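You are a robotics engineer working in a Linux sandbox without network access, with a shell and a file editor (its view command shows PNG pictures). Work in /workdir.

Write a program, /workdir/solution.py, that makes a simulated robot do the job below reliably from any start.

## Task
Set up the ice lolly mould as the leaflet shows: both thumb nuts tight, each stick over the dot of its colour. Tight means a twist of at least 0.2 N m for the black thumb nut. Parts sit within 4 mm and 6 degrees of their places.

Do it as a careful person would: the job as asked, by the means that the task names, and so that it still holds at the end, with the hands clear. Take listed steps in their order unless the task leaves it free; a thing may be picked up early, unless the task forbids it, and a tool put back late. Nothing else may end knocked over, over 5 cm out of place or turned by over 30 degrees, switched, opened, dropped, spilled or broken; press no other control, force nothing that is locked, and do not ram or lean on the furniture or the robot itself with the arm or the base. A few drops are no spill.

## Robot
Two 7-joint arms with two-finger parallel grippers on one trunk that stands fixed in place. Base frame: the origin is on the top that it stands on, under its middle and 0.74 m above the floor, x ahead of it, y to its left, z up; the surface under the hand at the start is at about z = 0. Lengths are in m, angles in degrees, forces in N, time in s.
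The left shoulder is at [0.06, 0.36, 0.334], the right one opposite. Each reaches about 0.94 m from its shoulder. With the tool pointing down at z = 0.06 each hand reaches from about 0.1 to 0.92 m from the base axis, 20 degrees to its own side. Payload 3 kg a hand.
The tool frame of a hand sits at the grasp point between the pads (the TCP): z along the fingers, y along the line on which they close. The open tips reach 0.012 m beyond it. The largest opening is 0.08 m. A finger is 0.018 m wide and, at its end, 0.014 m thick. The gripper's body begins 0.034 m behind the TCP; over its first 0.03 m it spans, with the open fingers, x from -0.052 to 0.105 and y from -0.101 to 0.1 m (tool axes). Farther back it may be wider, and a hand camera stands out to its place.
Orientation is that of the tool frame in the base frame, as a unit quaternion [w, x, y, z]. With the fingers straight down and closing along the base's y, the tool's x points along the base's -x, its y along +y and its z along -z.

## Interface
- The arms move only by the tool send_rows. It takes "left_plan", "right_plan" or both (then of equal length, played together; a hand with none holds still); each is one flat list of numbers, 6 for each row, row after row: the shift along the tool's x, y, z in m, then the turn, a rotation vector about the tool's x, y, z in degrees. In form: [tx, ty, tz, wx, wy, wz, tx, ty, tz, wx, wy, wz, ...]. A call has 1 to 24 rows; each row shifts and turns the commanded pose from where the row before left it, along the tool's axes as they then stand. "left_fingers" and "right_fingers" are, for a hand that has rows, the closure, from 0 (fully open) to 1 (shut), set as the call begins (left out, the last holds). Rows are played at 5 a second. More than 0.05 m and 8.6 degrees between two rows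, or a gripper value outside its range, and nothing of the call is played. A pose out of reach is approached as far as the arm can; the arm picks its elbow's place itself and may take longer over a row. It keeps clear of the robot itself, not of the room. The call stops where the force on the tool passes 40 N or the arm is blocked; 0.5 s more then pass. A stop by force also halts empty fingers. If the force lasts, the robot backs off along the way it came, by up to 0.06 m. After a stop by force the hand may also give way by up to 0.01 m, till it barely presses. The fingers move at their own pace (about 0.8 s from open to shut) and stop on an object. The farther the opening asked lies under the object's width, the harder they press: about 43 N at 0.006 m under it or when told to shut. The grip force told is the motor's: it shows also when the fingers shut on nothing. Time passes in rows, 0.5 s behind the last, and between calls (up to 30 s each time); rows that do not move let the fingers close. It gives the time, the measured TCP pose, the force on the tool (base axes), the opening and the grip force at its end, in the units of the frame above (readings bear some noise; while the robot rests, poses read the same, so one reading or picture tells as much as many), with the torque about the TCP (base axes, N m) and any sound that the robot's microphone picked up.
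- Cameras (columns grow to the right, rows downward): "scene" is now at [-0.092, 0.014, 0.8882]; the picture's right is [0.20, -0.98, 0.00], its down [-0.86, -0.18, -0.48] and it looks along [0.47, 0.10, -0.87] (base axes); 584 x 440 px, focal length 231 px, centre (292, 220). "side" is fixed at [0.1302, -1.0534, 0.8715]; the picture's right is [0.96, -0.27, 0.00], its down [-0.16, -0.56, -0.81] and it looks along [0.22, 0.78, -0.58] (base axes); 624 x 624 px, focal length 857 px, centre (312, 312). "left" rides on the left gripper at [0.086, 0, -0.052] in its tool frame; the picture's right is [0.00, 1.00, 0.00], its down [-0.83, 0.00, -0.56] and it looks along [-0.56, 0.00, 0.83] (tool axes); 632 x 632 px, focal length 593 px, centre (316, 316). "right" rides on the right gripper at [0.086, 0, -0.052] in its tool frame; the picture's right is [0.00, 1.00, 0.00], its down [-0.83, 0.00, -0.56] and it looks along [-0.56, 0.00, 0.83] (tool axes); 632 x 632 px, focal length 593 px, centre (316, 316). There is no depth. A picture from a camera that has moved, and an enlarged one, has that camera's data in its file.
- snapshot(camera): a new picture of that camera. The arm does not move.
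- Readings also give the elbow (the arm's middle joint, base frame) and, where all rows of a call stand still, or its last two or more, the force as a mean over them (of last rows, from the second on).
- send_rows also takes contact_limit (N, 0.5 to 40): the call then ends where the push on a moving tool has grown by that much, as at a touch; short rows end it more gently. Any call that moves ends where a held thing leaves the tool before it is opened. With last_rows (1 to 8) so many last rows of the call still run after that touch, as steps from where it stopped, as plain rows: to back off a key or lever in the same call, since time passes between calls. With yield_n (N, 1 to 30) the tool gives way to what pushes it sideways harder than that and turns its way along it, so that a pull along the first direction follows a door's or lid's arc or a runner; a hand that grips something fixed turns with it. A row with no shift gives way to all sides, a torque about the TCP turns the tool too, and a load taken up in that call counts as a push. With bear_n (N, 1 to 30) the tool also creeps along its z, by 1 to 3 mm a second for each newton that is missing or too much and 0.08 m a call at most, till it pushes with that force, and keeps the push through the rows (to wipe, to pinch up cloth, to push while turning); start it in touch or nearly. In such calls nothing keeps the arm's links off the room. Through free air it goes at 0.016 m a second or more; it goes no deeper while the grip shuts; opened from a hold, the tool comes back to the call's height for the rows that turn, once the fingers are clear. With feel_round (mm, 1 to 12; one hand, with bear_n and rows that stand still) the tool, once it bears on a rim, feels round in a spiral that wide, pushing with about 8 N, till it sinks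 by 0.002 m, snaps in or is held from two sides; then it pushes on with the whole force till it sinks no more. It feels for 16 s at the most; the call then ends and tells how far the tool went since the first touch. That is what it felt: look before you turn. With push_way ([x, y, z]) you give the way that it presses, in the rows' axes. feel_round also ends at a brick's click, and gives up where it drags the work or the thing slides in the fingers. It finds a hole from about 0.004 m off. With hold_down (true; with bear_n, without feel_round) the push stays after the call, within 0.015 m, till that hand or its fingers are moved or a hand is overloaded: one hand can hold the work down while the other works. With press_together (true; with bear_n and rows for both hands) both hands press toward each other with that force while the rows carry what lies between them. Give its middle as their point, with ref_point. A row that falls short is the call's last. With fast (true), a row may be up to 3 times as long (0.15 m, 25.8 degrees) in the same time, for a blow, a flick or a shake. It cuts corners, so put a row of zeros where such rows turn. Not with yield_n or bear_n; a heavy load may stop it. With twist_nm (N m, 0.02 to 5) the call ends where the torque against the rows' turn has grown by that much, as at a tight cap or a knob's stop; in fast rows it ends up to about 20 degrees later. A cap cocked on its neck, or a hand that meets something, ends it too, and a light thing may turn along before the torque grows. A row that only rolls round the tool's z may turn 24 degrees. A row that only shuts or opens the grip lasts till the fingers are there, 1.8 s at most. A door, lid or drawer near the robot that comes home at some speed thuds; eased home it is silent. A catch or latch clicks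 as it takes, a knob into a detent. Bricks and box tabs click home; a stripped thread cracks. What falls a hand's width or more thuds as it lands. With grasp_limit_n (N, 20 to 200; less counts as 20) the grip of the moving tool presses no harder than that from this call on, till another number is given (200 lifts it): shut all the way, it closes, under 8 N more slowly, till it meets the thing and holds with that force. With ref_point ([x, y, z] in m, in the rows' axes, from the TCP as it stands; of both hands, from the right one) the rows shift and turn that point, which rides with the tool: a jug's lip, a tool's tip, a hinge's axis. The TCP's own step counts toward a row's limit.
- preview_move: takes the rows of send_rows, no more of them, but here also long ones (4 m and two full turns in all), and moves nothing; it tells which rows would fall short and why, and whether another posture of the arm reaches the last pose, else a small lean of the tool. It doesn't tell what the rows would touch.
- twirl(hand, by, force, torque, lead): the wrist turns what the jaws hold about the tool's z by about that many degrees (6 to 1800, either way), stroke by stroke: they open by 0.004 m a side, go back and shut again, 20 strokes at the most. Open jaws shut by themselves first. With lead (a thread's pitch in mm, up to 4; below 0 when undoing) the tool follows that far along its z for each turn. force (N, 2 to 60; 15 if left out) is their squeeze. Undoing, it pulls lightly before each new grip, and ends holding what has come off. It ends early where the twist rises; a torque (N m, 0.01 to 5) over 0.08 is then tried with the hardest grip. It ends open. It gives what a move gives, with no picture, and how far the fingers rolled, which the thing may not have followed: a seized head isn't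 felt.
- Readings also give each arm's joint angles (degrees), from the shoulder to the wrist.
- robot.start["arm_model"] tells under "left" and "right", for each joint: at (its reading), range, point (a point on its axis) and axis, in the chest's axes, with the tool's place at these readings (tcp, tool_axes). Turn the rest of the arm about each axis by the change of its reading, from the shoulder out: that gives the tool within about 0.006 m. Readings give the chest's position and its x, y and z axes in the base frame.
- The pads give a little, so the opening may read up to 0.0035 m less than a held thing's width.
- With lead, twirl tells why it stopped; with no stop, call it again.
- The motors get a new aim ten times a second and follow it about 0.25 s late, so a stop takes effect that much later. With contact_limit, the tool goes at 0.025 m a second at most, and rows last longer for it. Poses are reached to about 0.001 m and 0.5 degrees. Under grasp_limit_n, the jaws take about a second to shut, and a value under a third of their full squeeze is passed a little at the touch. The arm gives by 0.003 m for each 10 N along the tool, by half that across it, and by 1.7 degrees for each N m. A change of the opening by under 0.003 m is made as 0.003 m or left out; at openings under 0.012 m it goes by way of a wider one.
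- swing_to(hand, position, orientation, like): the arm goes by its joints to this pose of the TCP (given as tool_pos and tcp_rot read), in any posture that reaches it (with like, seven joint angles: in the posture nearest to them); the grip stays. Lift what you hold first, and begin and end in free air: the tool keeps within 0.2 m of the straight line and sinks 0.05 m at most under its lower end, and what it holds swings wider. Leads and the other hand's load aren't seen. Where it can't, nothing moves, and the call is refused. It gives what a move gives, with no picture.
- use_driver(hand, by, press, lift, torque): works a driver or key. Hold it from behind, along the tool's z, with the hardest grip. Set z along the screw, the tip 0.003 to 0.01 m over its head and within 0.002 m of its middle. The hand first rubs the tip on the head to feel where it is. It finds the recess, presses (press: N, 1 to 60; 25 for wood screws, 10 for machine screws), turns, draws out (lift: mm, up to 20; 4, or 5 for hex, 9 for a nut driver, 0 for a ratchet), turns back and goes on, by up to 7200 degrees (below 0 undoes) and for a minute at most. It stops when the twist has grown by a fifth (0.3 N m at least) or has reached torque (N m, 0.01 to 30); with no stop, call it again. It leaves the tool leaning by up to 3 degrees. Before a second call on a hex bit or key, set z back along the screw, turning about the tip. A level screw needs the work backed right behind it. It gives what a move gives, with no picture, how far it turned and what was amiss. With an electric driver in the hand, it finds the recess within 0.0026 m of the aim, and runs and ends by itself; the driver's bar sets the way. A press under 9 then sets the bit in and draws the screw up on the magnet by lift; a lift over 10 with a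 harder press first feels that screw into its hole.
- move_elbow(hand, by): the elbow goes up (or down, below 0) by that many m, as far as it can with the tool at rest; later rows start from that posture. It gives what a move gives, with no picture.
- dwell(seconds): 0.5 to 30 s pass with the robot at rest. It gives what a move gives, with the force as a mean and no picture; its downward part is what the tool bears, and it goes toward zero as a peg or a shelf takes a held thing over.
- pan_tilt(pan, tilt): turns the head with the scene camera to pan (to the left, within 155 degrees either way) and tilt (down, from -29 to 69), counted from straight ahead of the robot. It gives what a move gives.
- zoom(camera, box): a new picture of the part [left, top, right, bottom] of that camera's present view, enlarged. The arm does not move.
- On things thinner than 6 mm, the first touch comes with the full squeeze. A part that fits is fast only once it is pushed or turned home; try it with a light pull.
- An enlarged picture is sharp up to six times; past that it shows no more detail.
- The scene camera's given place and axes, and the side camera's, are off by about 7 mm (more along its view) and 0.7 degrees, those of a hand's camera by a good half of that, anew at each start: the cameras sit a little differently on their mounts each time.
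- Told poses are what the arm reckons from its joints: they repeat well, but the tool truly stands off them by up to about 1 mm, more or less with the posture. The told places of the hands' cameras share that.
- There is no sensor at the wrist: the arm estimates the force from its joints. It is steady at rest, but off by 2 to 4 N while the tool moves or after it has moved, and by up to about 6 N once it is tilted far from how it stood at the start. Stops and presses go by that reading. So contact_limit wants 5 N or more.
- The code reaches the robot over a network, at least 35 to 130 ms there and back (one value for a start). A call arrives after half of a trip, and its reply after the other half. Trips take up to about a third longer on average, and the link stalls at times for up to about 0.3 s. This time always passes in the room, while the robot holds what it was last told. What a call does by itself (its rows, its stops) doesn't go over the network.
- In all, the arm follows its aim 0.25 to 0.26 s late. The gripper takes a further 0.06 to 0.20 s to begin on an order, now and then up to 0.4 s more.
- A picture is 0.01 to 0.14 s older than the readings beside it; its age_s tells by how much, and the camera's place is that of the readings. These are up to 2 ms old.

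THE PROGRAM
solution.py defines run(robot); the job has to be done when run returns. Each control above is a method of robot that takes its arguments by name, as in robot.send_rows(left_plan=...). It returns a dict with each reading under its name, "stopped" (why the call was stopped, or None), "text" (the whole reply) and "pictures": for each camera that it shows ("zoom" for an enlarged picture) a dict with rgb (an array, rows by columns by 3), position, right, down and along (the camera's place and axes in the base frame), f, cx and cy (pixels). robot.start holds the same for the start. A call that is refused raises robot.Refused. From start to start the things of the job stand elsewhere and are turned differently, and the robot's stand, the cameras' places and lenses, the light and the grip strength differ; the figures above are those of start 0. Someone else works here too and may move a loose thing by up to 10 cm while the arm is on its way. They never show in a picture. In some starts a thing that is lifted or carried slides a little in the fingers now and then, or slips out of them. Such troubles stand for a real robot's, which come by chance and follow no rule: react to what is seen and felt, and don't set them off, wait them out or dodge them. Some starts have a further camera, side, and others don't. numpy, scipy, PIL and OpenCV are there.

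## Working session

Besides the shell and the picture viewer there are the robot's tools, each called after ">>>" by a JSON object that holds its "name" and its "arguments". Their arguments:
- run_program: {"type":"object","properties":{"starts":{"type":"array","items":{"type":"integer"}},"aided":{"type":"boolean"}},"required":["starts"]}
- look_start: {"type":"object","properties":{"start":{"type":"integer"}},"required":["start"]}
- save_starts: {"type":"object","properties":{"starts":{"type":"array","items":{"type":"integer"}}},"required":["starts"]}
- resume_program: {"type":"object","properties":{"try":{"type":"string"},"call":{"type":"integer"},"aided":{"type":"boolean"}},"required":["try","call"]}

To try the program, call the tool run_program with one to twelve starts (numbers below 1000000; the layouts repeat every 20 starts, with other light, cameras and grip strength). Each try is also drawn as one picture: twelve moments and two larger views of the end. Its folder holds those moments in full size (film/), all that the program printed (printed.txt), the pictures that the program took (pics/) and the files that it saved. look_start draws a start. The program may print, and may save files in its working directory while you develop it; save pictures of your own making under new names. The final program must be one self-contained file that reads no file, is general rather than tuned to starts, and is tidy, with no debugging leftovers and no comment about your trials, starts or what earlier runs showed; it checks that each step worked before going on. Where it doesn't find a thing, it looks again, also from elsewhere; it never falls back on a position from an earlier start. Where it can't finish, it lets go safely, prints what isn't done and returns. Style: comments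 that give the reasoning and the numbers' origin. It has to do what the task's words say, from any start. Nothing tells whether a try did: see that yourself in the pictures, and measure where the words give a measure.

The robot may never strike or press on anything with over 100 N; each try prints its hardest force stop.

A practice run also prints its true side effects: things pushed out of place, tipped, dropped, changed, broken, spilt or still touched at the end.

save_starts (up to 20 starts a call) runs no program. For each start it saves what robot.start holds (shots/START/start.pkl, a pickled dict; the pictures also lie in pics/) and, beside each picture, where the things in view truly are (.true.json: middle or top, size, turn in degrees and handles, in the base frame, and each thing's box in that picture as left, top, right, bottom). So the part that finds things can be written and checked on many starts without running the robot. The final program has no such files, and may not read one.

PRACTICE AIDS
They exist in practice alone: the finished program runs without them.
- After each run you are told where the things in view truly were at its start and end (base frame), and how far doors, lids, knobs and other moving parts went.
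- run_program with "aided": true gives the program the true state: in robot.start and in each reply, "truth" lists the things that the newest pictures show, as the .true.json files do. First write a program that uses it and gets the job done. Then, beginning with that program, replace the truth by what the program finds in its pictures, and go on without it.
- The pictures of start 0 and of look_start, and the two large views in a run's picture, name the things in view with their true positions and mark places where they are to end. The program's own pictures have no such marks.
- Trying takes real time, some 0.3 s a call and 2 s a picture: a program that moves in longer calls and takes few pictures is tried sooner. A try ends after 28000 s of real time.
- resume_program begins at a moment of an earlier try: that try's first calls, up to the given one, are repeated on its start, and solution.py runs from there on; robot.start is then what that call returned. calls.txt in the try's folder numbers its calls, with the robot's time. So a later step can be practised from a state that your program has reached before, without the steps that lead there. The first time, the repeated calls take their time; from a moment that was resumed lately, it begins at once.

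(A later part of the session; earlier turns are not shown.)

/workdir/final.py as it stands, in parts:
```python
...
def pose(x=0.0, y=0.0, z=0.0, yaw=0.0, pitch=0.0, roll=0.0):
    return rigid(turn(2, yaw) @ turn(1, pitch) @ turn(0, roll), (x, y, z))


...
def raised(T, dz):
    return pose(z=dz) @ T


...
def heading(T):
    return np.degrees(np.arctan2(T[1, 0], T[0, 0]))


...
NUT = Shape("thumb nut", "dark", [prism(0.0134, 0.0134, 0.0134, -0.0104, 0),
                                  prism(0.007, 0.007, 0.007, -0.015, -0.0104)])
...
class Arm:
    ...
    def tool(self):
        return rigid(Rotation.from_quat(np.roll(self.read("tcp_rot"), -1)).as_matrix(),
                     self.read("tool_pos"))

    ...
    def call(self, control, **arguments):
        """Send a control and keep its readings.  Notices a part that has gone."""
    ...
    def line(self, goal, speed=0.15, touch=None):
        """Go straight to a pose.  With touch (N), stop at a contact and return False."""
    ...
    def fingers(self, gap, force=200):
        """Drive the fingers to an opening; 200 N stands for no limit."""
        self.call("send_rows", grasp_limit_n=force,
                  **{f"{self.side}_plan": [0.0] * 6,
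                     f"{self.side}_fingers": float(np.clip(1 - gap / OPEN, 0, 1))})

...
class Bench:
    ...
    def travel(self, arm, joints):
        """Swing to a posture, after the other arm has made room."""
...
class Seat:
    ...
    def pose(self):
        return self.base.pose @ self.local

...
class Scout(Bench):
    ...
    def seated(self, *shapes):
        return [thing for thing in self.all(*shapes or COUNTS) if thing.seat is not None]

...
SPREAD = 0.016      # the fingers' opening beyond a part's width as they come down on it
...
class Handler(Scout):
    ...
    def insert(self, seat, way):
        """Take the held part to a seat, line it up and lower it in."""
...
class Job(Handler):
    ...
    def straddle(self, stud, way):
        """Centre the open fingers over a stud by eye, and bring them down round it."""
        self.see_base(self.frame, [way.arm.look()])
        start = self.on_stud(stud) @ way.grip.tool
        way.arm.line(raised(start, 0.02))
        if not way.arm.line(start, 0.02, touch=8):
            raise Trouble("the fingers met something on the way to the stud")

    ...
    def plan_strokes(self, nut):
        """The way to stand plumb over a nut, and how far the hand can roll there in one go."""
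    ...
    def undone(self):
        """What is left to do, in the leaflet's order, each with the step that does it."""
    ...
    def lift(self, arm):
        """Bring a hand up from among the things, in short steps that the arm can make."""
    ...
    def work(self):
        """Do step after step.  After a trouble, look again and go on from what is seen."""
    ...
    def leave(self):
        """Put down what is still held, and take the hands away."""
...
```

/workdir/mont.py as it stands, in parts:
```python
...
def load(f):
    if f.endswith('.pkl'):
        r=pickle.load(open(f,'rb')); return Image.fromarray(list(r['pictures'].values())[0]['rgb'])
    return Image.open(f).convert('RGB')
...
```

View /workdir/v/a.png

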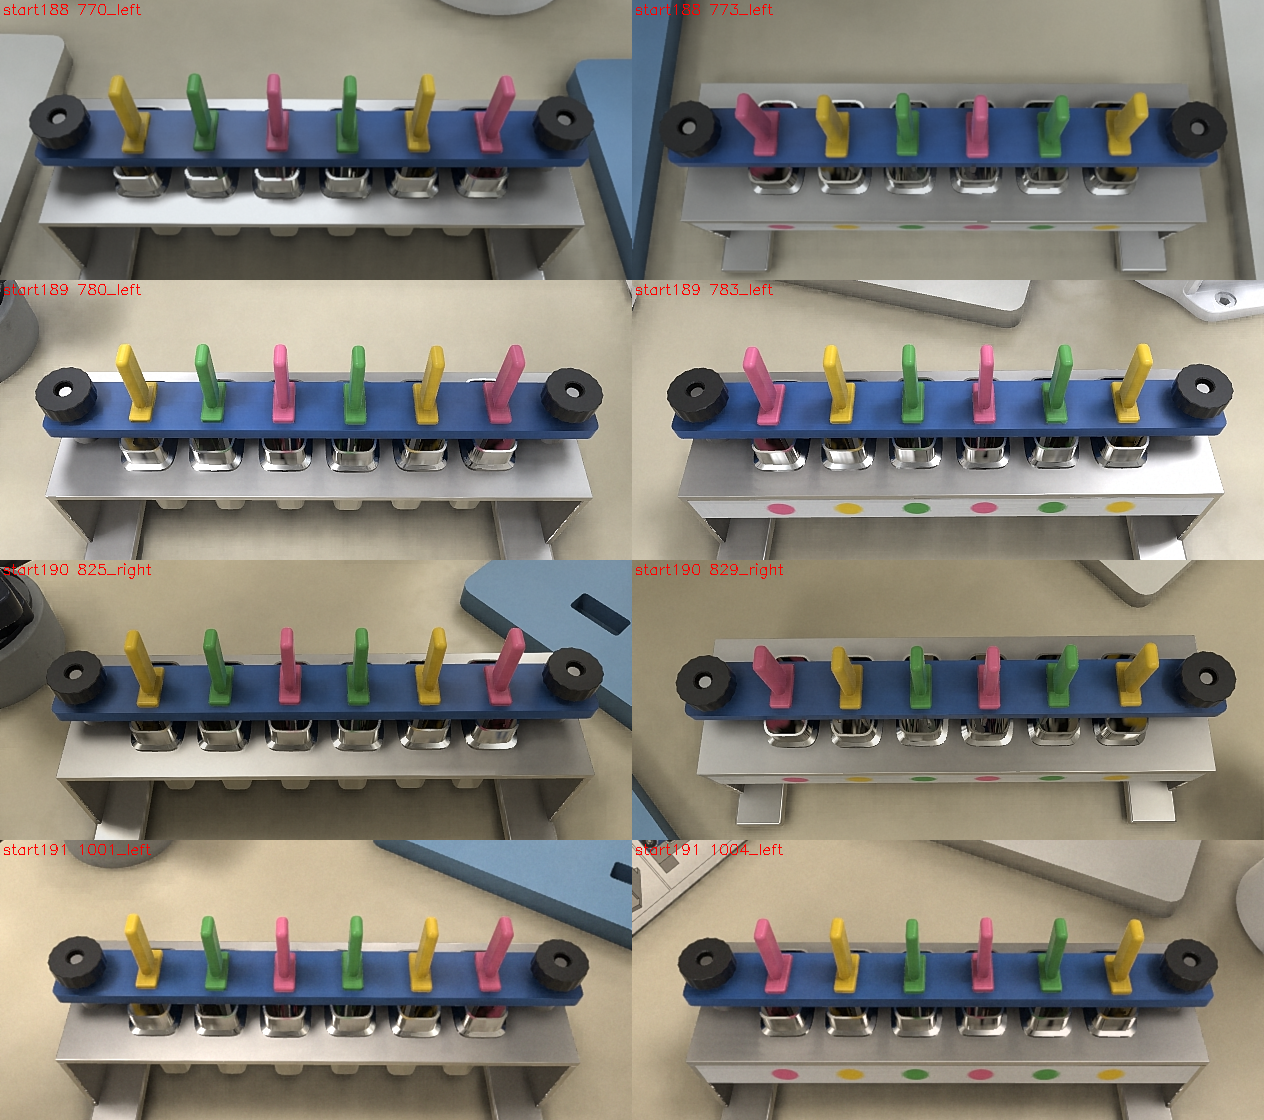

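View /workdir/v/b.png

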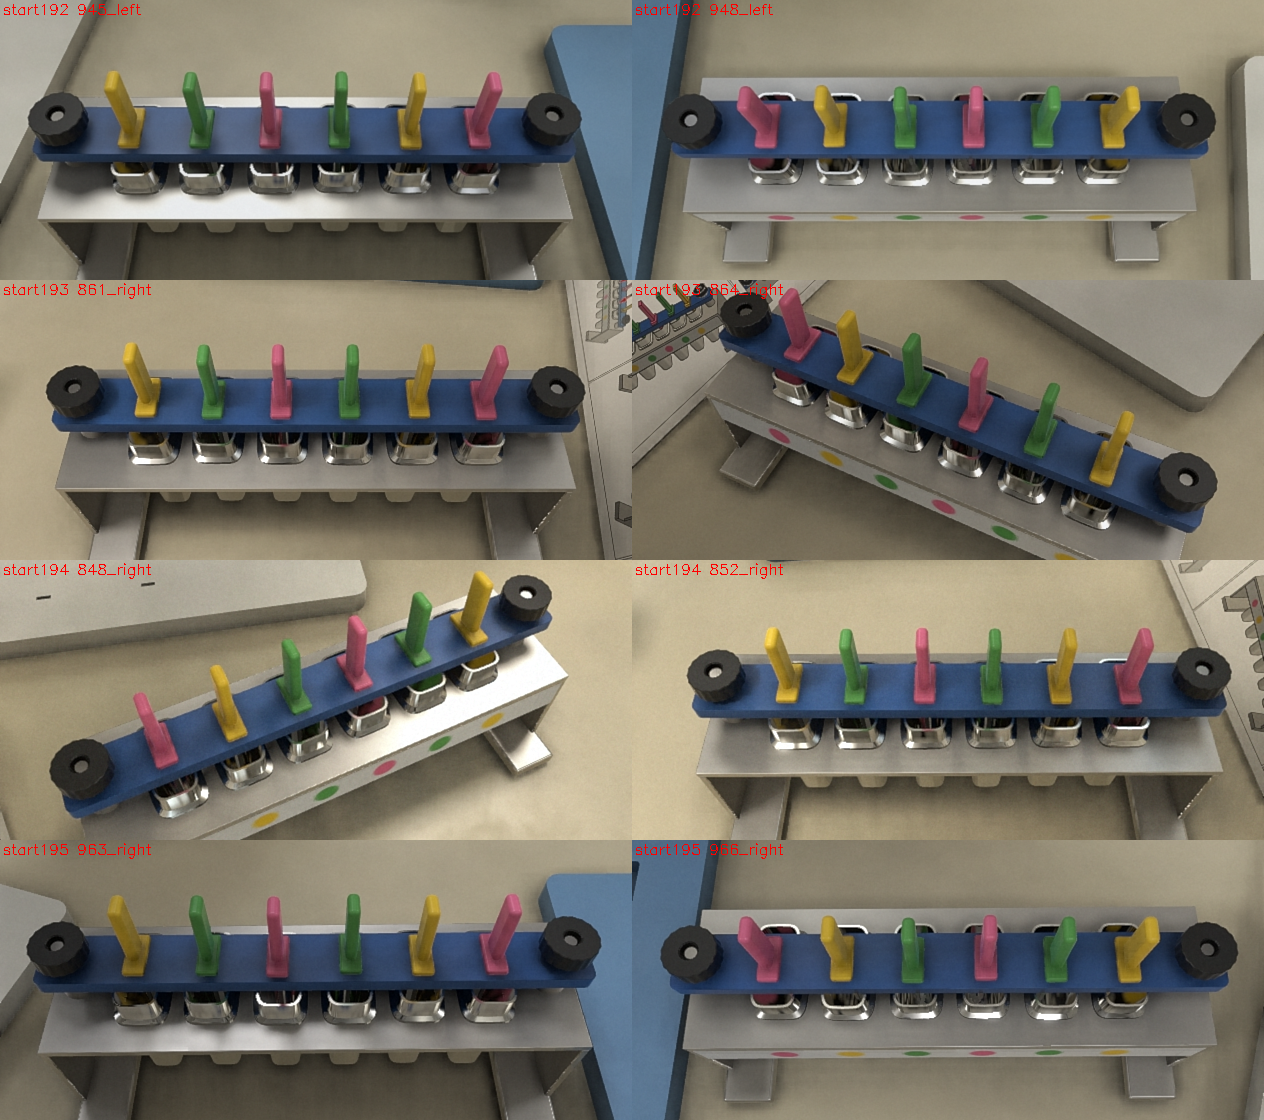

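View /workdir/v/c.png

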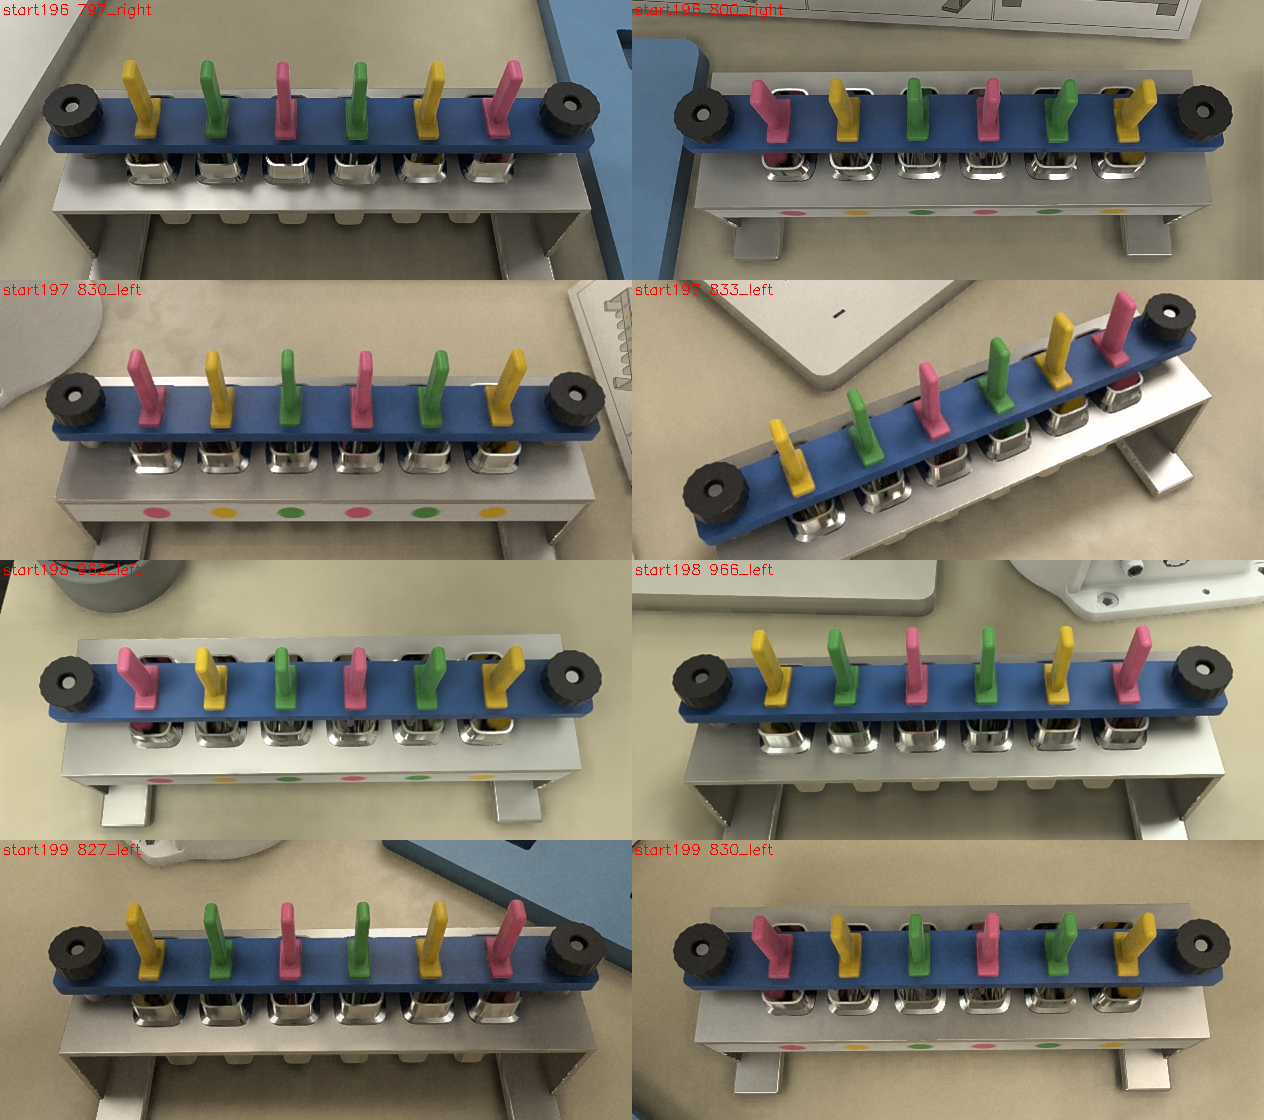

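```bash
cd /workdir && grep -n "def " solution.py | sed -n '1,400p' | grep -n -i "tight\|screw\|nut\|twist" ; grep -n "twirl" runs/035_start188/calls.txt | head -20
```

```text
193:2362:    def plan_strokes(self, nut):
194:2375:    def wind(self, nut, way, stroke):
196:2415:    def tighten(self, nut):
315:315 461.3 s twirl
317:317 474.5 s twirl
319:319 487.4 s twirl
321:321 500.4 s twirl
323:323 513.6 s twirl
325:325 526.8 s twirl
327:327 539.8 s twirl
329:329 553.0 s twirl
365:365 598.1 s twirl
367:367 611.2 s twirl
369:369 624.5 s twirl
371:371 637.4 s twirl
373:373 650.1 s twirl
375:375 663.4 s twirl
377:377 680.3 s twirl
441:441 753.5 s twirl
443:443 766.7 s twirl
445:445 780.0 s twirl
447:447 793.1 s twirl
449:449 806.1 s twirl
```

```bash
cd /workdir && grep -n -i "torque\|N m\|twist" solution.py | head -60
```

```text
7:Lengths are in m, angles in degrees, poses are 4 x 4 matrices in the base frame.
28:    """Rotation matrices about axis 0, 1 or 2, one for each angle given."""
483:        if sum(len(mark[1]) for mark in marks) < 8:
489:                                   for view, points, normals, aim in marks])
516:    return max(sorted(range(-60, 61), key=abs), key=lambda shift: (np.roll(second, -shift, 0) * pattern).sum())
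764:        """How awkward postures are: near a joint's end, stretched, or twisted."""
952:        return min(room, (corners[:, 2] - self.floor(corners)).min(), self.wall - corners[:, 0].max())
965:        return min(gaps.min(), (links[:, 2] - links[:, 3]).min(),
1007:        return min(rooms)
1023:        for (lift, bend), (turned, stretched), rolled, twist in itertools.product(
1028:            via = via * (1, 1, twist, 1, twist, 1, 1) + (0, -lift, 0, bend, 0, lift - bend, 0)
1132:    return max(found, key=FIRST)[1] if found else None
1525:            if len(misses) < limit and all(norm((point - place)[:2]) > 0.04 for _, _, place in misses):
1840:            # Colours can mislead: seen straight down, a cup's bottom mirrors the light.
1865:            raise Trouble(f"the {name} has been moved")
2091:TORQUE = 0.32           # N m: the 0.2 asked for, and a margin for the arm's estimate
2092:SQUEEZE = 26            # N: the jaws then yield at 0.36 N m; the loose frame stands 0.5
2098:    return min(plans, key=FIRST)
2235:            return min(0.15, outside(FRAME.box[None] * (1, 0, 1), apply(inv(where), [thing.centre]))[0])
2290:                # Once anything has been moved, the idle arm's other posture is worth a new try.
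2376:        """Turn stroke by stroke, till the twist rises or the hand has dragged the frame aside."""
2380:            stopped = arm.call("twirl", hand=arm.side, by=stroke, torque=TORQUE, lead=LEAD)["stopped"]
2387:            if stopped and "rose to the torque" not in stopped and "too hard" not in stopped:
2394:        """Turn a nut on with the jaws as a torque wrench; True once it forces them apart.
2396:        The arm's own torque readings are off by up to 0.2 N m, but the opening is exact.
2398:        it takes over 0.2 N m to lift even the weakest jaws (20 N) off its flats, and with
2429:            # Off the stud's axis, dragging the frame raises the twist too.  So centre anew.
2470:        """Bring a hand up from among the things, in short steps that the arm can make."""
```

```bash
cd /workdir && sed -n 2082,2100p solution.py; sed -n 2355,2545p solution.py
```

```text
                thing.pose = pose(*(arm.aim - start)[:2, 3]) @ thing.pose
                arm.line(raised(arm.aim, 0.12), 0.1)
                self.find_again(thing)
                return True
        return False

# ---------------------------------------------------------------- the job

LEAD = 1.25             # mm a turn: the studs are M8
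TORQUE = 0.32           # N m: the 0.2 asked for, and a margin for the arm's estimate
SQUEEZE = 26            # N: the jaws then yield at 0.36 N m; the loose frame stands 0.5
NUT_Z = BAR_Z + NUT.depth
NO_PLAN = (np.inf, None, None)      # a plan: its cost, the way to the part and the way on


def better(*plans):
    return min(plans, key=FIRST)


        arm.fingers(0)
        arm.held, arm.grip, arm.grasp = thing, way.grip, way.grip.tool
        arm.taken = arm.look()
        self.feel_in(arm, 2)
        self.leave_seated(seat, way)
        return True

    def plan_strokes(self, nut):
        """The way to stand plumb over a nut, and how far the hand can roll there in one go."""
        clutter, where, plan = self.clutter(but=[nut]), self.on_stud(nut.seat), NO_PLAN
        for way in cheapest(self.way(arm, grip, nut, where, SPREAD, clutter)
                            for arm in self.arms for grip in GRIPS[NUT] if not grip.cost):
            # Strokes are as long as the wrist and the room for the hand's camera allow.
            poses = [where @ way.grip.tool @ pose(yaw=roll) for roll in range(0, 151, 15)]
            for stroke in (150, 105, 75, 45):
                if way.cost + 500 / stroke < plan[0]:
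                    cost = self.reach(way.arm, poses[:1 + stroke // 15], 0.04, clutter)[0]
                    plan = better(plan, (way.cost + 500 / stroke + cost, way, stroke))
        return plan[1:]

    def wind(self, nut, way, stroke):
        """Turn stroke by stroke, till the twist rises or the hand has dragged the frame aside."""
        arm, start = way.arm, way.arm.aim
        for _ in range(1200 // stroke):
            arm.line(start)
            stopped = arm.call("twirl", hand=arm.side, by=stroke, torque=TORQUE, lead=LEAD)["stopped"]
            arm.aim = arm.tool
            if arm.gap < way.grip.width + 0.004:    # where it has no room, it ends with the jaws shut
                arm.fingers(way.grip.width + SPREAD)
            if stopped and "nothing" in stopped:
                self.lose(nut)
                raise Trouble("the thumb nut is not on its stud")
            if stopped and "rose to the torque" not in stopped and "too hard" not in stopped:
                arm.barred += [way.low @ pose(yaw=roll) for roll in range(-30, 31, 15)]
                raise Trouble(f"the thumb nut could not be turned: {stopped}")
            if stopped or norm((arm.tool - start)[:2, 3]) > 0.0025:
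                return

    def wrench(self, way):
        """Turn a nut on with the jaws as a torque wrench; True once it forces them apart.

        The arm's own torque readings are off by up to 0.2 N m, but the opening is exact.
        The head is an octagon, 0.002 m wider over its corners, with sides of 0.0103 m.  So
        it takes over 0.2 N m to lift even the weakest jaws (20 N) off its flats, and with
        the pads' friction 0.014 m times their squeeze.
        """
        arm, start, least = way.arm, way.arm.aim, np.inf
        for _ in range(2):      # going back by one side, the jaws meet the head as they left it
            arm.line(start)
            arm.fingers(0, SQUEEZE)
            for roll in range(5, 46, 5):
                least = min(least, arm.gap)
                arm.line(start @ pose(yaw=roll))
                if forced := arm.gap > least + 0.0013:
                    break
            arm.fingers(way.grip.width + SPREAD)
            if forced:
                break
        return forced

    def tighten(self, nut):
        """Run a nut down its stud until it is tight."""
        way, stroke = self.plan_strokes(nut)
        if not way:
            self.make_room([nut])
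            return
        arm = way.arm
        arm.fingers(way.grip.width + SPREAD)
        self.travel(arm, way.joints)
        # From the lead-in to the bar it is 8 mm, or 6.4 turns: two rounds, if none is cut short.
        for _ in range(12):
            self.straddle(nut.seat, way)
            self.wind(nut, way, stroke)
            arm.line(raised(arm.aim, 0.04), 0.06)
            # Off the stud's axis, dragging the frame raises the twist too.  So centre anew.
            self.straddle(nut.seat, way)
            tight = self.wrench(way)
            arm.line(raised(arm.aim, 0.04), 0.06)
            if tight:
                view = arm.look()
                nut.pose[2, 3] = NUT_Z
                self.see_base(self.frame, [view])
                self.confirm(nut, [view])
                self.tight.append(nut)
                return
        arm.barred.append(way.low)
        raise Trouble("the thumb nut does not get tight")

    def confirm(self, thing, views):
        """Check by eye that a seated part is in its place."""
        if not is_at(thing.shape, find_seated(thing.shape, thing.pose, views), thing.pose):
            self.lose(thing)
            raise Trouble(f"the {thing.shape.name} does not sit in its place")

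    def last_look(self):
        """Check the whole mould from both sides.  The nuts keep the bar on, and the bar the cups in."""
        middle = apply(self.frame.pose, (0, 0, BAR_Z))
        arm = min(self.arms, key=lambda arm: abs(norm(middle - arm.shoulder) - 0.5))
        views = [self.view_of(arm, middle, heading(self.frame.pose) + side, 0.31) for side in (90, -90)]
        views = [view for view in views if view] or self.overhead()
        self.see_base(self.frame, views)
        for thing in self.seated(NUT, *STICKS.values()):
            self.confirm(thing, views)

    def undone(self):
        """What is left to do, in the leaflet's order, each with the step that does it."""
        left = []
        for shape, count in COUNTS.items():
            if shape is NUT:
                left += [("a thumb nut is not tight", self.tighten, nut)
                         for nut in self.seated(NUT) if nut not in self.tight]
            left += [(f"a {shape.name} is not in its place", self.advance, shape)] * (count - len(self.seated(shape)))
        return left

    def lift(self, arm):
        """Bring a hand up from among the things, in short steps that the arm can make."""
        if not arm.held and (arm.read("finger_force") > 5 or arm.gap < 0.0015):
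            arm.fingers(arm.gap + RELEASE)
        clutter = self.clutter()
        for _ in range(5):
            if arm.aim[2, 3] > CARRY_Z + (arm.held.shape.depth if arm.held else 0):
                return
            up = above(arm.aim, 0.035)
            steps = [up, arm.aim @ pose(z=-0.035), pose(*0.025 * unit(up[:2, 3] - arm.shoulder[:2])) @ up]
            steps.sort(key=lambda step: self.reach(arm, [step], arm.gap, clutter)[1] is None)
            arm.line(next(filter(arm.can_go, steps), arm.aim), 0.05)

    def work(self):
        """Do step after step.  After a trouble, look again and go on from what is seen."""
        surveys, troubles, fewest, fresh = 0, [], np.inf, False
        # Without a trouble there are 17 steps; a detour adds one.
        for _ in range(80):
            try:
                if not fresh:
                    for arm in self.arms:
                        self.lift(arm)
                    if self.ends:
                        self.review()
                    else:
                        surveys += 1
                        self.survey(surveys - 1)
                fresh = False
                if not self.undone():
                    return self.last_look()
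                _, step, what = self.undone()[0]
                for thing in self.held():
                    if thing.shape is not what:     # it was taken up only to make room
                        step, what = self.put_aside, thing
                step(what)
                fresh = True
                if len(self.undone()) < fewest:
                    troubles, fewest, self.tried = [], len(self.undone()), []
                    for arm in self.arms:
                        arm.barred.clear()
                    self.put_frame_back()
                    self.park(PARKED[0])
            except Trouble as trouble:
                print(f"Trouble: {trouble}.")
                if isinstance(trouble, Slip):
                    self.lose(trouble.thing)
                elif str(trouble) in troubles:      # the same once more: the next try must go another way
                    for arm in self.arms:
                        arm.barred.append(arm.aim)
                troubles.append(str(trouble))
                if len(troubles) > 9:       # in a row, with nothing gained
                    return None

    def leave(self):
        """Put down what is still held, and take the hands away."""
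        for arm in sorted(self.arms, key=lambda arm: not arm.held):
            for _ in range(3):
                with contextlib.suppress(Trouble):
                    self.lift(arm)
                    if arm.held:
                        self.put_aside(arm.held)
        with contextlib.suppress(Trouble):
            self.put_frame_back()
        for arm in self.arms:
            with contextlib.suppress(Trouble):
                if not arm.held:
                    self.travel(arm, self.rest)


def run(robot):
    job = Job(robot)
    try:
        job.work()
    finally:
        job.leave()
    left = [text for text, _, _ in job.undone()]
    print("Not done: " + "; ".join(left) + "." if left else "The mould is set up, and both nuts are tight.")
```

```bash
cd /workdir && diff <(cat main.py) sol_nut.py | grep '^>' | tail -60; echo ------; tail -50 sol_dev.py; echo -----; cat t5.py
```

```text
> import sys,traceback,os
> os.environ['OMP_NUM_THREADS']='1'
> sys.path.insert(0,'/workdir')
> import main,dev
> from main import *
>     robot=dev.Proxy(robot)
>         b=Job(robot); b.survey(0)
>         while not b.seated(BAR): b.advance(BAR)
>         while not b.seated(NUT): b.advance(NUT)
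>         nut=b.seated(NUT)[0]
>         way,stroke=b.plan_strokes(nut); arm=way.arm
>         arm.fingers(way.grip.width+SPREAD); b.travel(arm,way.joints)
>         def tr(tag):
>             robot.snapshot(camera=arm.side)
>             dev.log('TT',tag,arm.read('ft_torque'),arm.read('force'),arm.read('finger_force'),round(heading(arm.tool),1),[(t['yaw'],t['centre']) for t in robot.truth if 'frame' in t['name'] or 'nut' in t['name'] and t['centre'][2]>.09])
>         stopped=None
>         while not stopped:
>             b.see_base(b.frame,[arm.look()])
>             stopped,rolled=b.wind(way,level(nut.pose,NUT_Z+0.001)@way.grip.tool,stroke)
>         dev.save(b)
>         P=f'{arm.side}_plan'
>         for sign in (1,1,-1):
>             b.see_base(b.frame,[arm.look()])
>             start=level(nut.pose,NUT_Z+0.001)@way.grip.tool@pose(yaw=60*(sign<0))
>             arm.line(raised(start,.02)); arm.line(start,.02,touch=8); tr('open')
>             arm.fingers(0); tr('shut')
>             if sign>0:
>                 r=arm.call('send_rows',twist_nm=.32,**{P:[0,0,0,0,0,1.0]*24}); dev.log('TT',r['stopped']); tr('turned')
>                 arm.call('dwell',seconds=1); tr('dwell')
>             else:
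>                 for k in range(14):
>                     arm.call('send_rows',**{P:[0,0,0,0,0,-1.0]*(1 if k<4 else 4)}); tr('back')
>                 for k in range(20):
>                     arm.call('send_rows',**{P:[0,0,0,0,0,1.0]*3}); tr('on')
>                     if abs(arm.read('ft_torque')[2])>.5: break
>             arm.aim=arm.tool
>             arm.fingers(way.grip.width+SPREAD); tr('open')
>             arm.line(raised(arm.aim,.04),.06)
>     except Exception: dev.log('CRASH',traceback.format_exc()); print(traceback.format_exc()[-400:])
------
import sys,traceback,os
os.environ['OMP_NUM_THREADS']='1'
sys.path.insert(0,'/workdir')
import main,dev
def run(robot):
    robot=dev.Proxy(robot)
    try: main.run(robot)
    except Exception: dev.log('CRASH',traceback.format_exc()); print(traceback.format_exc()[-400:])
-----
import pickle,glob,sys
for f in sorted(glob.glob(f'runs/{sys.argv[1]}/snap*_twirl.pkl')):
    r=pickle.load(open(f,'rb'))
    print(f[-14:-10],[(t['centre'],t['yaw']) for t in r['truth'] if 'nut' in t['name'] and t['centre'][2]>.09 or 'frame' in t['name']])
```

```bash
cd /workdir && sed -n 735,935p solution.py
```

```text
    def postures(self, tool):
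        """All joint angles that reach a pose, in closed form for each angle of joint 7."""
        q7 = np.arange(self.low[6], self.high[6], 1.5) * self.signs[6]
        R6 = tool[:3, :3] @ turn(2, -q7)
        span = tool[:3, 3] - R6 @ WRIST - self.shoulder
        with np.errstate(invalid="ignore"):
            # The span from shoulder to wrist sets the elbow by the law of cosines.
            bend = np.arccos(((span ** 2).sum(1) - UPPER_ARM @ UPPER_ARM - FOREARM @ FOREARM)
                             / (2 * norm(UPPER_ARM) * norm(FOREARM)))
            q4 = np.degrees(bend + np.arctan2(*UPPER_ARM[::2]) - np.arctan2(*FOREARM[::2]))
            # Joints 5 and 6 turn that span as the hand sees it into the forearm's.
            u = turn(1, -q4) @ UPPER_ARM + FOREARM
            v = np.einsum("nji,nj->ni", R6, span)
            first = np.arcsin(-v[:, 1] / u[:, 0])
            found = []
            for q5 in (first, np.pi - first):
                q6 = np.arctan2(u[:, 0] * np.cos(q5), u[:, 2]) - np.arctan2(v[:, 0], v[:, 2])
                q5, q6 = np.degrees([q5, q6])
                R = R6 @ turn(1, -q6) @ turn(2, -q5) @ turn(1, -q4)
                q1, q2, q3 = np.degrees([np.arctan2(R[:, 1, 2], R[:, 0, 2]), np.arccos(R[:, 2, 2]),
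                                         np.arctan2(R[:, 2, 1], -R[:, 2, 0])])
                found += [np.stack([q1, q2, q3, q4, q5, q6, q7], 1),
                          np.stack([q1 + 180, -q2, q3 + 180, q4, q5, q6, q7], 1)]
            q = np.vstack(found) * self.signs
            q[:, :6] = (q[:, :6] + 180) % 360 - 180
        return q[np.isfinite(q).all(1)]

    def strain(self, q):
        """How awkward postures are: near a joint's end, stretched, or twisted."""
        room = np.minimum(q - self.low, self.high - q)
        room[..., 3] = np.minimum(room[..., 3], q[..., 3] - 30)     # straight at 27 degrees
        room[..., 5] = np.minimum(room[..., 5], q[..., 5] + 5)      # wrist singular at 0
        cost = (((16 - room).clip(0) / 8) ** 2).sum(-1)
        cost += (q[..., 2] / 70) ** 2 + (q[..., 4] / 110) ** 2 + ((100 - q[..., 3]).clip(0) / 40) ** 2
        return np.where(room.min(-1) > 5, cost, np.inf)

    def upper(self, joints):
        """Balls that fill the arm from its foot to its elbow."""
        q = joints * self.signs
        R = turn(2, q[0]) @ turn(1, q[1])
        return np.vstack([self.column, balls(self.shoulder - 0.08 * R[:, 1], self.shoulder + 0.08 * R[:, 1], 0.07),
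                          balls(self.shoulder, self.shoulder + R @ turn(2, q[2]) @ UPPER_ARM, 0.07)])

    def body(self, joints):
        """Balls that fill the whole arm."""
        tool, links = self.forward(joints)
        return np.vstack([self.upper(joints), links, balls(*apply(tool, [(0, 0, -0.07), (0, 0, -0.1)]), 0.11)])

    def call(self, control, **arguments):
        """Send a control and keep its readings.  Notices a part that has gone."""
        try:
            reply = getattr(self.robot, control)(**arguments)
        except self.robot.Refused as refusal:
            raise Refusal(f"{control} was refused: {refusal}") from None
        self.readings.update(reply)
        if self.held and (self.gap < 0.3 * self.grip.width or "left the tool" in (reply["stopped"] or "")):
            thing, self.held, self.aim = self.held, None, self.tool
            thing.pose = self.tool @ inv(self.grasp)
            raise Slip(thing)
        return reply

    def rows(self, start, end, count):
        """Equal rows along the straight line between two poses."""
        step = rotvec(inv(start) @ end) / count
        shift = (end[:3, 3] - start[:3, 3]) / count
        R, spin = start[:3, :3], Rotation.from_rotvec(step, degrees=True).as_matrix()
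        rows = []
        for _ in range(count):
            rows += [*map(float, shift @ R), *map(float, step)]
            R = R @ spin
        return rows

    def can_go(self, *poses):
        """Whether the robot itself finds these straight moves in reach."""
        path = [self.aim, *poses]
        rows = sum((self.rows(a, b, 4) for a, b in zip(path, poses)), [])
        return "fall short" not in self.robot.preview_move(**{f"{self.side}_plan": rows})["text"]

    def line(self, goal, speed=0.15, touch=None):
        """Go straight to a pose.  With touch (N), stop at a contact and return False."""
        distance, angle = apart(self.aim, goal)
        # A row lasts 0.2 s and may turn by 8.6 degrees.
        left = int(max(1, np.ceil(distance / (0.2 * speed)), np.ceil(angle / 7.5)))
        limit = {"contact_limit": touch} if touch else {}
        while left:
            start, count = self.aim, min(left, 24)
            rows = self.rows(start, goal, left)[:6 * count]
            reply = self.call("send_rows", **{f"{self.side}_plan": rows}, **limit)
            for row in np.reshape(rows, (-1, 6)):
                self.aim = self.aim @ nudge(row)
            left -= count
            if touch and "the force on the tool" in (reply["stopped"] or ""):
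                # The commanded pose stays on the line, as far along as the tool got.
                way = goal[:3, 3] - start[:3, 3]
                done = np.clip((self.tool - start)[:3, 3] @ way / (way @ way + 1e-12), 0, 1)
                self.aim = blend(start, goal, done)
                return False
            self.check(reply, goal)
        return True

    def swing(self, joints, halvings=3):
        """Go by the joints to a posture; in two halves, where one swing won't do."""
        start, goal = self.joints, self.forward(joints)[0]
        path = np.array([self.forward(q)[0][:3, 3] for q in np.linspace(start, joints, 9)])
        # swing_to's own bounds are 0.2 m off the line and 0.05 m down.
        if not halvings or (norm(path - np.linspace(path[0], path[-1], 9), axis=1).max() < 0.16
                            and path[:, 2].min() > path[[0, -1], 2].min() - 0.04):
            try:
                reply = self.call("swing_to", hand=self.side, position=goal[:3, 3].tolist(), like=joints.tolist(),
                                  orientation=np.roll(Rotation.from_matrix(goal[:3, :3]).as_quat(), 1).tolist())
                self.aim = goal
                self.check(reply, goal)
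                return
            except Refusal:
                if not halvings:
                    raise
        self.swing((start + joints) / 2, halvings - 1)
        self.swing(joints, halvings - 1)

    def check(self, reply, goal):
        """Make sure that the tool has followed its aim; if not, that goal is not tried again."""
        if reply["stopped"] or not near(self.tool, self.aim, 0.008, 3):
            self.aim = self.tool
            self.barred.append(goal)
            raise Trouble(f"the {self.side} arm fell short: {reply['stopped'] or 'the pose is out of its reach'}")

    def fingers(self, gap, force=200):
        """Drive the fingers to an opening; 200 N stands for no limit."""
        self.call("send_rows", grasp_limit_n=force,
                  **{f"{self.side}_plan": [0.0] * 6,
                     f"{self.side}_fingers": float(np.clip(1 - gap / OPEN, 0, 1))})

    def look(self):
        # A picture is older than its readings, so let the arm come to rest first.
        self.call("send_rows", **{f"{self.side}_plan": [0.0] * 6})
        return View(self.robot.snapshot(camera=self.side)["pictures"][self.side], self)


# ---------------------------------------------------------------- planning moves

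CORNERS = grid((0, 1), (0, 1), (0, 1))
# An idle arm waits out to its own side and high, where it hides nothing.  The bulge of
# its shoulder leaves the other arm room ahead of it, or in the second posture beside it.
PARKED = np.array([30.0, -15, -95, 116, -15, 75, 0]), np.array([-65.0, -10, 0, 120, 0, 72, 0])


def outside(boxes, points):
    """Each point's distance from the nearest of the boxes."""
    p, boxes = np.ascontiguousarray(points.T), boxes[..., None]
    beyond = np.maximum(np.maximum(boxes[:, 0] - p, p - boxes[:, 1]), 0)
    return np.sqrt((beyond ** 2).sum(1).min(0))


def box_room(boxes, where, clutter):
    """The least distance of boxes from the clutter, up to 0.03 m, and their corners."""
    corners = apply(where, np.where(CORNERS[:, None], boxes[:, 0], boxes[:, 1]).reshape(-1, 3))
    low, high = corners.min(0) - 0.03, corners.max(0) + 0.03
    close = clutter[slice(*np.searchsorted(clutter[:, 1], (low[1], high[1])))]
    close = close[(close[:, 2] > low[2]) & (close[:, 0] > low[0]) & (close[:, 0] < high[0])]
    return outside(boxes, (close - where[:3, 3]) @ where[:3, :3]).min(initial=0.03), corners


def load_room(shape, where, clutter):
    return box_room(shape.box[None], where, clutter)[0]


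def ball_room(boxes, where, *groups):
    """The least distance of boxes from some groups of balls."""
    spots = np.vstack(groups)
    return (outside(boxes, apply(inv(where), spots[:, :3])) - spots[:, 3]).min()


class Bench:
    """What stands where, and how the arms get about without touching it."""

    def __init__(self, robot):
        self.robot = robot
        readings = dict(robot.start)
        self.arms = [Arm(robot, readings, side) for side in ("left", "right")]
        self.things = []
        self.wall = 0.6         # how far ahead the arms may go; cautious until it is measured
        self.park(PARKED[0])

    def park(self, posture):
        """Choose how an idle arm waits.  The controller wants about 0.01 m between its own links."""
        self.rest = posture
        self.still = {arm: np.vstack([MAST, self.other(arm).body(posture)]) + (0, 0, 0, 0.01) for arm in self.arms}
        return True

    def other(self, arm):
        return self.arms[arm is self.arms[0]]

    def all(self, *shapes):
        return [thing for thing in self.things if thing.shape in shapes]

    def held(self):
        return [arm.held for arm in self.arms if arm.held]

    def clutter(self, but=()):
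        """Points on everything that the hand must not touch, in the order of their y."""
```

```bash
cd /workdir && cat dev.py | head -70; grep -n "def straddle" -A22 final.py; ls lg | tail -5; cat tr ln
```

```text
"""dev harness: logging proxy round the robot"""
import pickle,time,numpy as np,builtins
_L=None
LIMIT=2800
def log(*a):
    if _L: print(*a,file=_L,flush=True)
def fmt(T): return '(%.1f %.1f %.1f y%.1f t%.1f)'%(*(T[:3,3]*1000),np.degrees(np.arctan2(T[1,0],T[0,0])),np.degrees(np.arccos(np.clip(T[2,2],-1,1))))
class Proxy:
    def __init__(s,robot):
        s._r=robot; s.start=robot.start; s.Refused=robot.Refused; s._n=0; s._L=open('log.txt','w'); s._last=dict(robot.start); s._t=time.time()
        global _L; _L=s._L
        s._last.pop('pictures',None); s.truth=robot.start.get('truth'); s.tag=''
        pickle.dump(s._last,open('start.pkl','wb'))
    def log(s,*a): print(*a,file=s._L,flush=True)
    def __getattr__(s,name):
        f=getattr(s._r,name)
        def g(**kw):
            try: r=f(**kw)
            except s.Refused as e:
                s.log('   REFUSED',name,e,{k:np.round(v,3).tolist() for k,v in kw.items() if k in('position','like')}); raise
            s._n+=1
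            if float(r.get('time') or 0)-float(s.start['time'])>LIMIT: raise RuntimeError('dev time limit')
            if r.get('truth'): s.truth=r['truth']
            if name in('snapshot','zoom'):
                pickle.dump(dict(pictures=r['pictures'],truth=r.get('truth'),read=s._last,hand=kw['camera']),open(f'snap{s._n:04d}_{s.tag}.pkl','wb'))
                s.log(f'  #{s._n} {name} {kw}')
            elif name=='preview_move':
                if 'short' in r['text']: s.log(f'  #{s._n} preview',r['text'])
            else:
                s._last={k:v for k,v in r.items() if k not in('pictures','truth')}
                h=kw.get('hand') or ('left' if 'left_plan' in kw else 'right')
                ex=[l for l in r['text'].split('\n') if not l.startswith(('left_','right_','left joints','right joints','chest','head','time','stops so'))]
                k={a.split('_',1)[-1] if 'fing' in a else a:(round(b,3) if isinstance(b,float) else b) for a,b in kw.items() if not isinstance(b,list) and a!='hand'}
                s.log(f"  #{s._n} {r['time']} ({time.time()-s._t:.0f}) {name} {h[0]} {k or ''} p{r[h+'_tool_pos']} F{r[h+'_force']} g{r[h+'_finger_gap']}/{r[h+'_finger_force']} q{[round(a) for a in r[h+'_joint angles']]}",*(['!!']+ex if ex else []))
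            return r
        return g
def save(b):
    r=b.robot
    if not hasattr(r,'_n'): return
    pickle.dump(dict(things=[(t.shape.name,t.pose,t.seat) for t in b.things],mounts=[a.mount for a in b.arms],aims=[a.aim for a in b.arms],dots=b.dots,ends=b.ends,wall=b.wall,tight=[t.seat for t in b.tight]),open(f'state{r._n:04d}.pkl','wb'))
def restore(b,f):
    import main as m
    s=pickle.load(open(f,'rb')); S={x.name:x for x in [m.FRAME,m.TRAY,m.HOLDER,m.LEAFLET,*m.COUNTS]}; b.things=[]
    for n,p,seat in s['things']:
        t=m.Thing(S[n],p); t.seat=seat; b.things.append(t)
    b.frame=b.all(m.FRAME)[0]; b.dots,b.ends=s['dots'],s['ends']; b.wall=s.get('wall',.69); b.tight=[t for t in b.all(m.NUT) if t.seat in s.get('tight',[])]
    for a,x,y in zip(b.arms,s['mounts'],s['aims']): a.mount,a.aim=x,y
2187:    def straddle(self, stud, way):
2188-        """Centre the open fingers over a stud by eye, and bring them down round it."""
2189-        self.see_base(self.frame, [way.arm.look()])
2190-        start = self.on_stud(stud) @ way.grip.tool
2191-        way.arm.line(raised(start, 0.02))
2192-        if not way.arm.line(start, 0.02, touch=8):
2193-            raise Trouble("the fingers met something on the way to the stud")
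2194-
2195-    @contextlib.contextmanager
2196-    def frame_at(self, where):
2197-        """Plan as if the frame stood elsewhere."""
2198-        old = self.frame.pose
2199-        self.move_frame(where)
2200-        yield
2201-        self.move_frame(old)
2202-
2203-    def pull(self, stud, goal):
2204-        """Draw the frame to a pose by a stud, or by the nut on it.  False if there is no way to."""
2205-        def ways(holds):
2206-            clutter, knob = self.clutter(but=self.seated(NUT)), Thing(NUT, self.on_stud(stud))
2207-            return cheapest(self.way(arm, grip, knob, knob.pose, RELEASE, clutter) for arm, grip in holds)
2208-
2209-        with self.frame_at(goal):
lg
#!/bin/bash
# troubles of a batch, with the plan before each
for d in runs/$1_*; do echo "== $d"; grep -E '^(PLAN|DETOUR|TIGHTEN|TROUBLE|FALLEN|CRASH|EASE|PUSH)|^  #' $d/log.txt | awk '/^  #/{n=$1;next} /^(PLAN|DETOUR|TIGHTEN|PUSH)/{p=$0; sub(/ \(.*/,"",p);next} {print n, "[" p "]", $0; p=""}' | sed 's/TROUBLE //; s/; the commanded.*//' | uniq -f1 -c | cut -c7-${W:-190}; done
#!/bin/bash
# ln RUN from to : log lines between call numbers
awk -v a=$2 -v b=$3 '/^  #/{n=substr($1,2)+0} n>=a&&n<=b' runs/$1/log.txt | grep -v -e snapshot -e '^  File' -e '^    ' | sed 's/: the force on the tool changed by as much.*//; s/; the commanded.*//; s/send_rows/rows/; s/grasp_limit_n/lim/; s/, / /g; s/ ([0-9]*)//' | sed "s/^  //" | cut -c1-${W:-230}
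```

```bash
cd /workdir && cat > sol_tq.py <<'EOF'
"""practice only (aided): the final program, then measure the twist at which each nut turns on"""
import sys,traceback,os,json
os.environ['OMP_NUM_THREADS']='1'
sys.path.insert(0,'/workdir')
from final import *
def measure(b,nut,out):
    for arm in b.arms: b.lift(arm)
    way,stroke=b.plan_strokes(nut)
    if not way: out.append(dict(seat=int(nut.seat),err='no way')); return
    arm=way.arm; P=f'{arm.side}_plan'
    arm.fingers(way.grip.width+SPREAD); b.travel(arm,way.joints)
    b.straddle(nut.seat,way)
    rec=dict(seat=int(nut.seat),arm=arm.side,steps=[]); out.append(rec)
    def read(tag,n=6):
        tq=[]
        for _ in range(n):
            arm.call('dwell',seconds=0.5); tq.append(arm.read('ft_torque'))
        tr=b.robot.snapshot(camera=arm.side).get('truth') or []
        nuts=[t for t in tr if 'nut' in t['name'] and norm(np.array(t['centre'])[:2]-arm.tool[:2,3])<.02]
        fr=[t for t in tr if 'frame' in t['name']]
        rec['steps'].append(dict(tag=tag,tq=np.array(tq).tolist(),F=np.array(arm.read('force')).tolist(),gap=float(arm.gap),head=float(heading(arm.tool)),
            nut=nuts[0]['yaw'] if nuts else None,z=nuts[0]['centre'][2] if nuts else None,frame=fr[0]['yaw'] if fr else None))
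    # find the flats with a light grip, turning backwards gently is avoided: open, roll, shut
    start=arm.aim; best=None
    for roll in (0,9,18,27,36):
        arm.line(start@pose(yaw=roll)); arm.fingers(0,20)
        if best is None or arm.gap<best[0]: best=(arm.gap,roll)
        arm.fingers(way.grip.width+SPREAD)
    at=start@pose(yaw=best[1]); arm.line(at)
    read('open',10); arm.fingers(0); read('shut',6)
    for k in range(1,13):
        arm.line(at@pose(yaw=k)); read(k)
        if abs(np.mean(rec['steps'][-1]['tq'],0)[2]-np.mean(rec['steps'][0]['tq'],0)[2])>.5: break
    arm.fingers(way.grip.width+SPREAD); read('free',10)
    arm.line(raised(arm.aim,.04),.06)
def run(robot):
    b=Job(robot); out=[]
    try:
        b.work()
        print('undone:',[t for t,_,_ in b.undone()])
        for nut in b.seated(NUT):
            try: measure(b,nut,out)
            except Trouble as e: print('measure trouble',e)
            json.dump(out,open('tq.json','w'))
    except Exception: print(traceback.format_exc()[-500:])
    b.leave()
EOF
python3 -c "import sol_tq" && python3 - <<'EOF'
import pickle,glob
f=sorted(glob.glob('/workdir/runs/034_start160/snap*.pkl'))[-1]
r=pickle.load(open(f,'rb')); print([t for t in r['truth'] if 'nut' in t['name'] or 'frame' in t['name']]); print(r['read']['left_ft_torque'])
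EOF
df -h /workdir | tail -1; grep -n "__all__" final.py
```

```text
[{'name': 'lolly mould frame', 'centre': [0.29, 0.129, 0.056], 'size': [0.28, 0.12, 0.111], 'yaw': -90.0, 'tilt': 0, 'foot_top_z': [0.0, 0.111]}, {'name': 'black thumb nut', 'centre': [0.291, 0.255, 0.107], 'size': [0.027, 0.027, 0.015], 'yaw': 79.0, 'tilt': 0, 'foot_top_z': [0.099, 0.114]}, {'name': 'black thumb nut', 'centre': [0.29, 0.003, 0.107], 'size': [0.027, 0.027, 0.015], 'yaw': 60.0, 'tilt': 0, 'foot_top_z': [0.099, 0.114]}]
[-0.23, -0.07, 0.06]
/dev/vda        252G   20G   62G  24% /
```

```bash
cd /workdir && cp sol_tq.py solution.py
```

```text
(no output)
```

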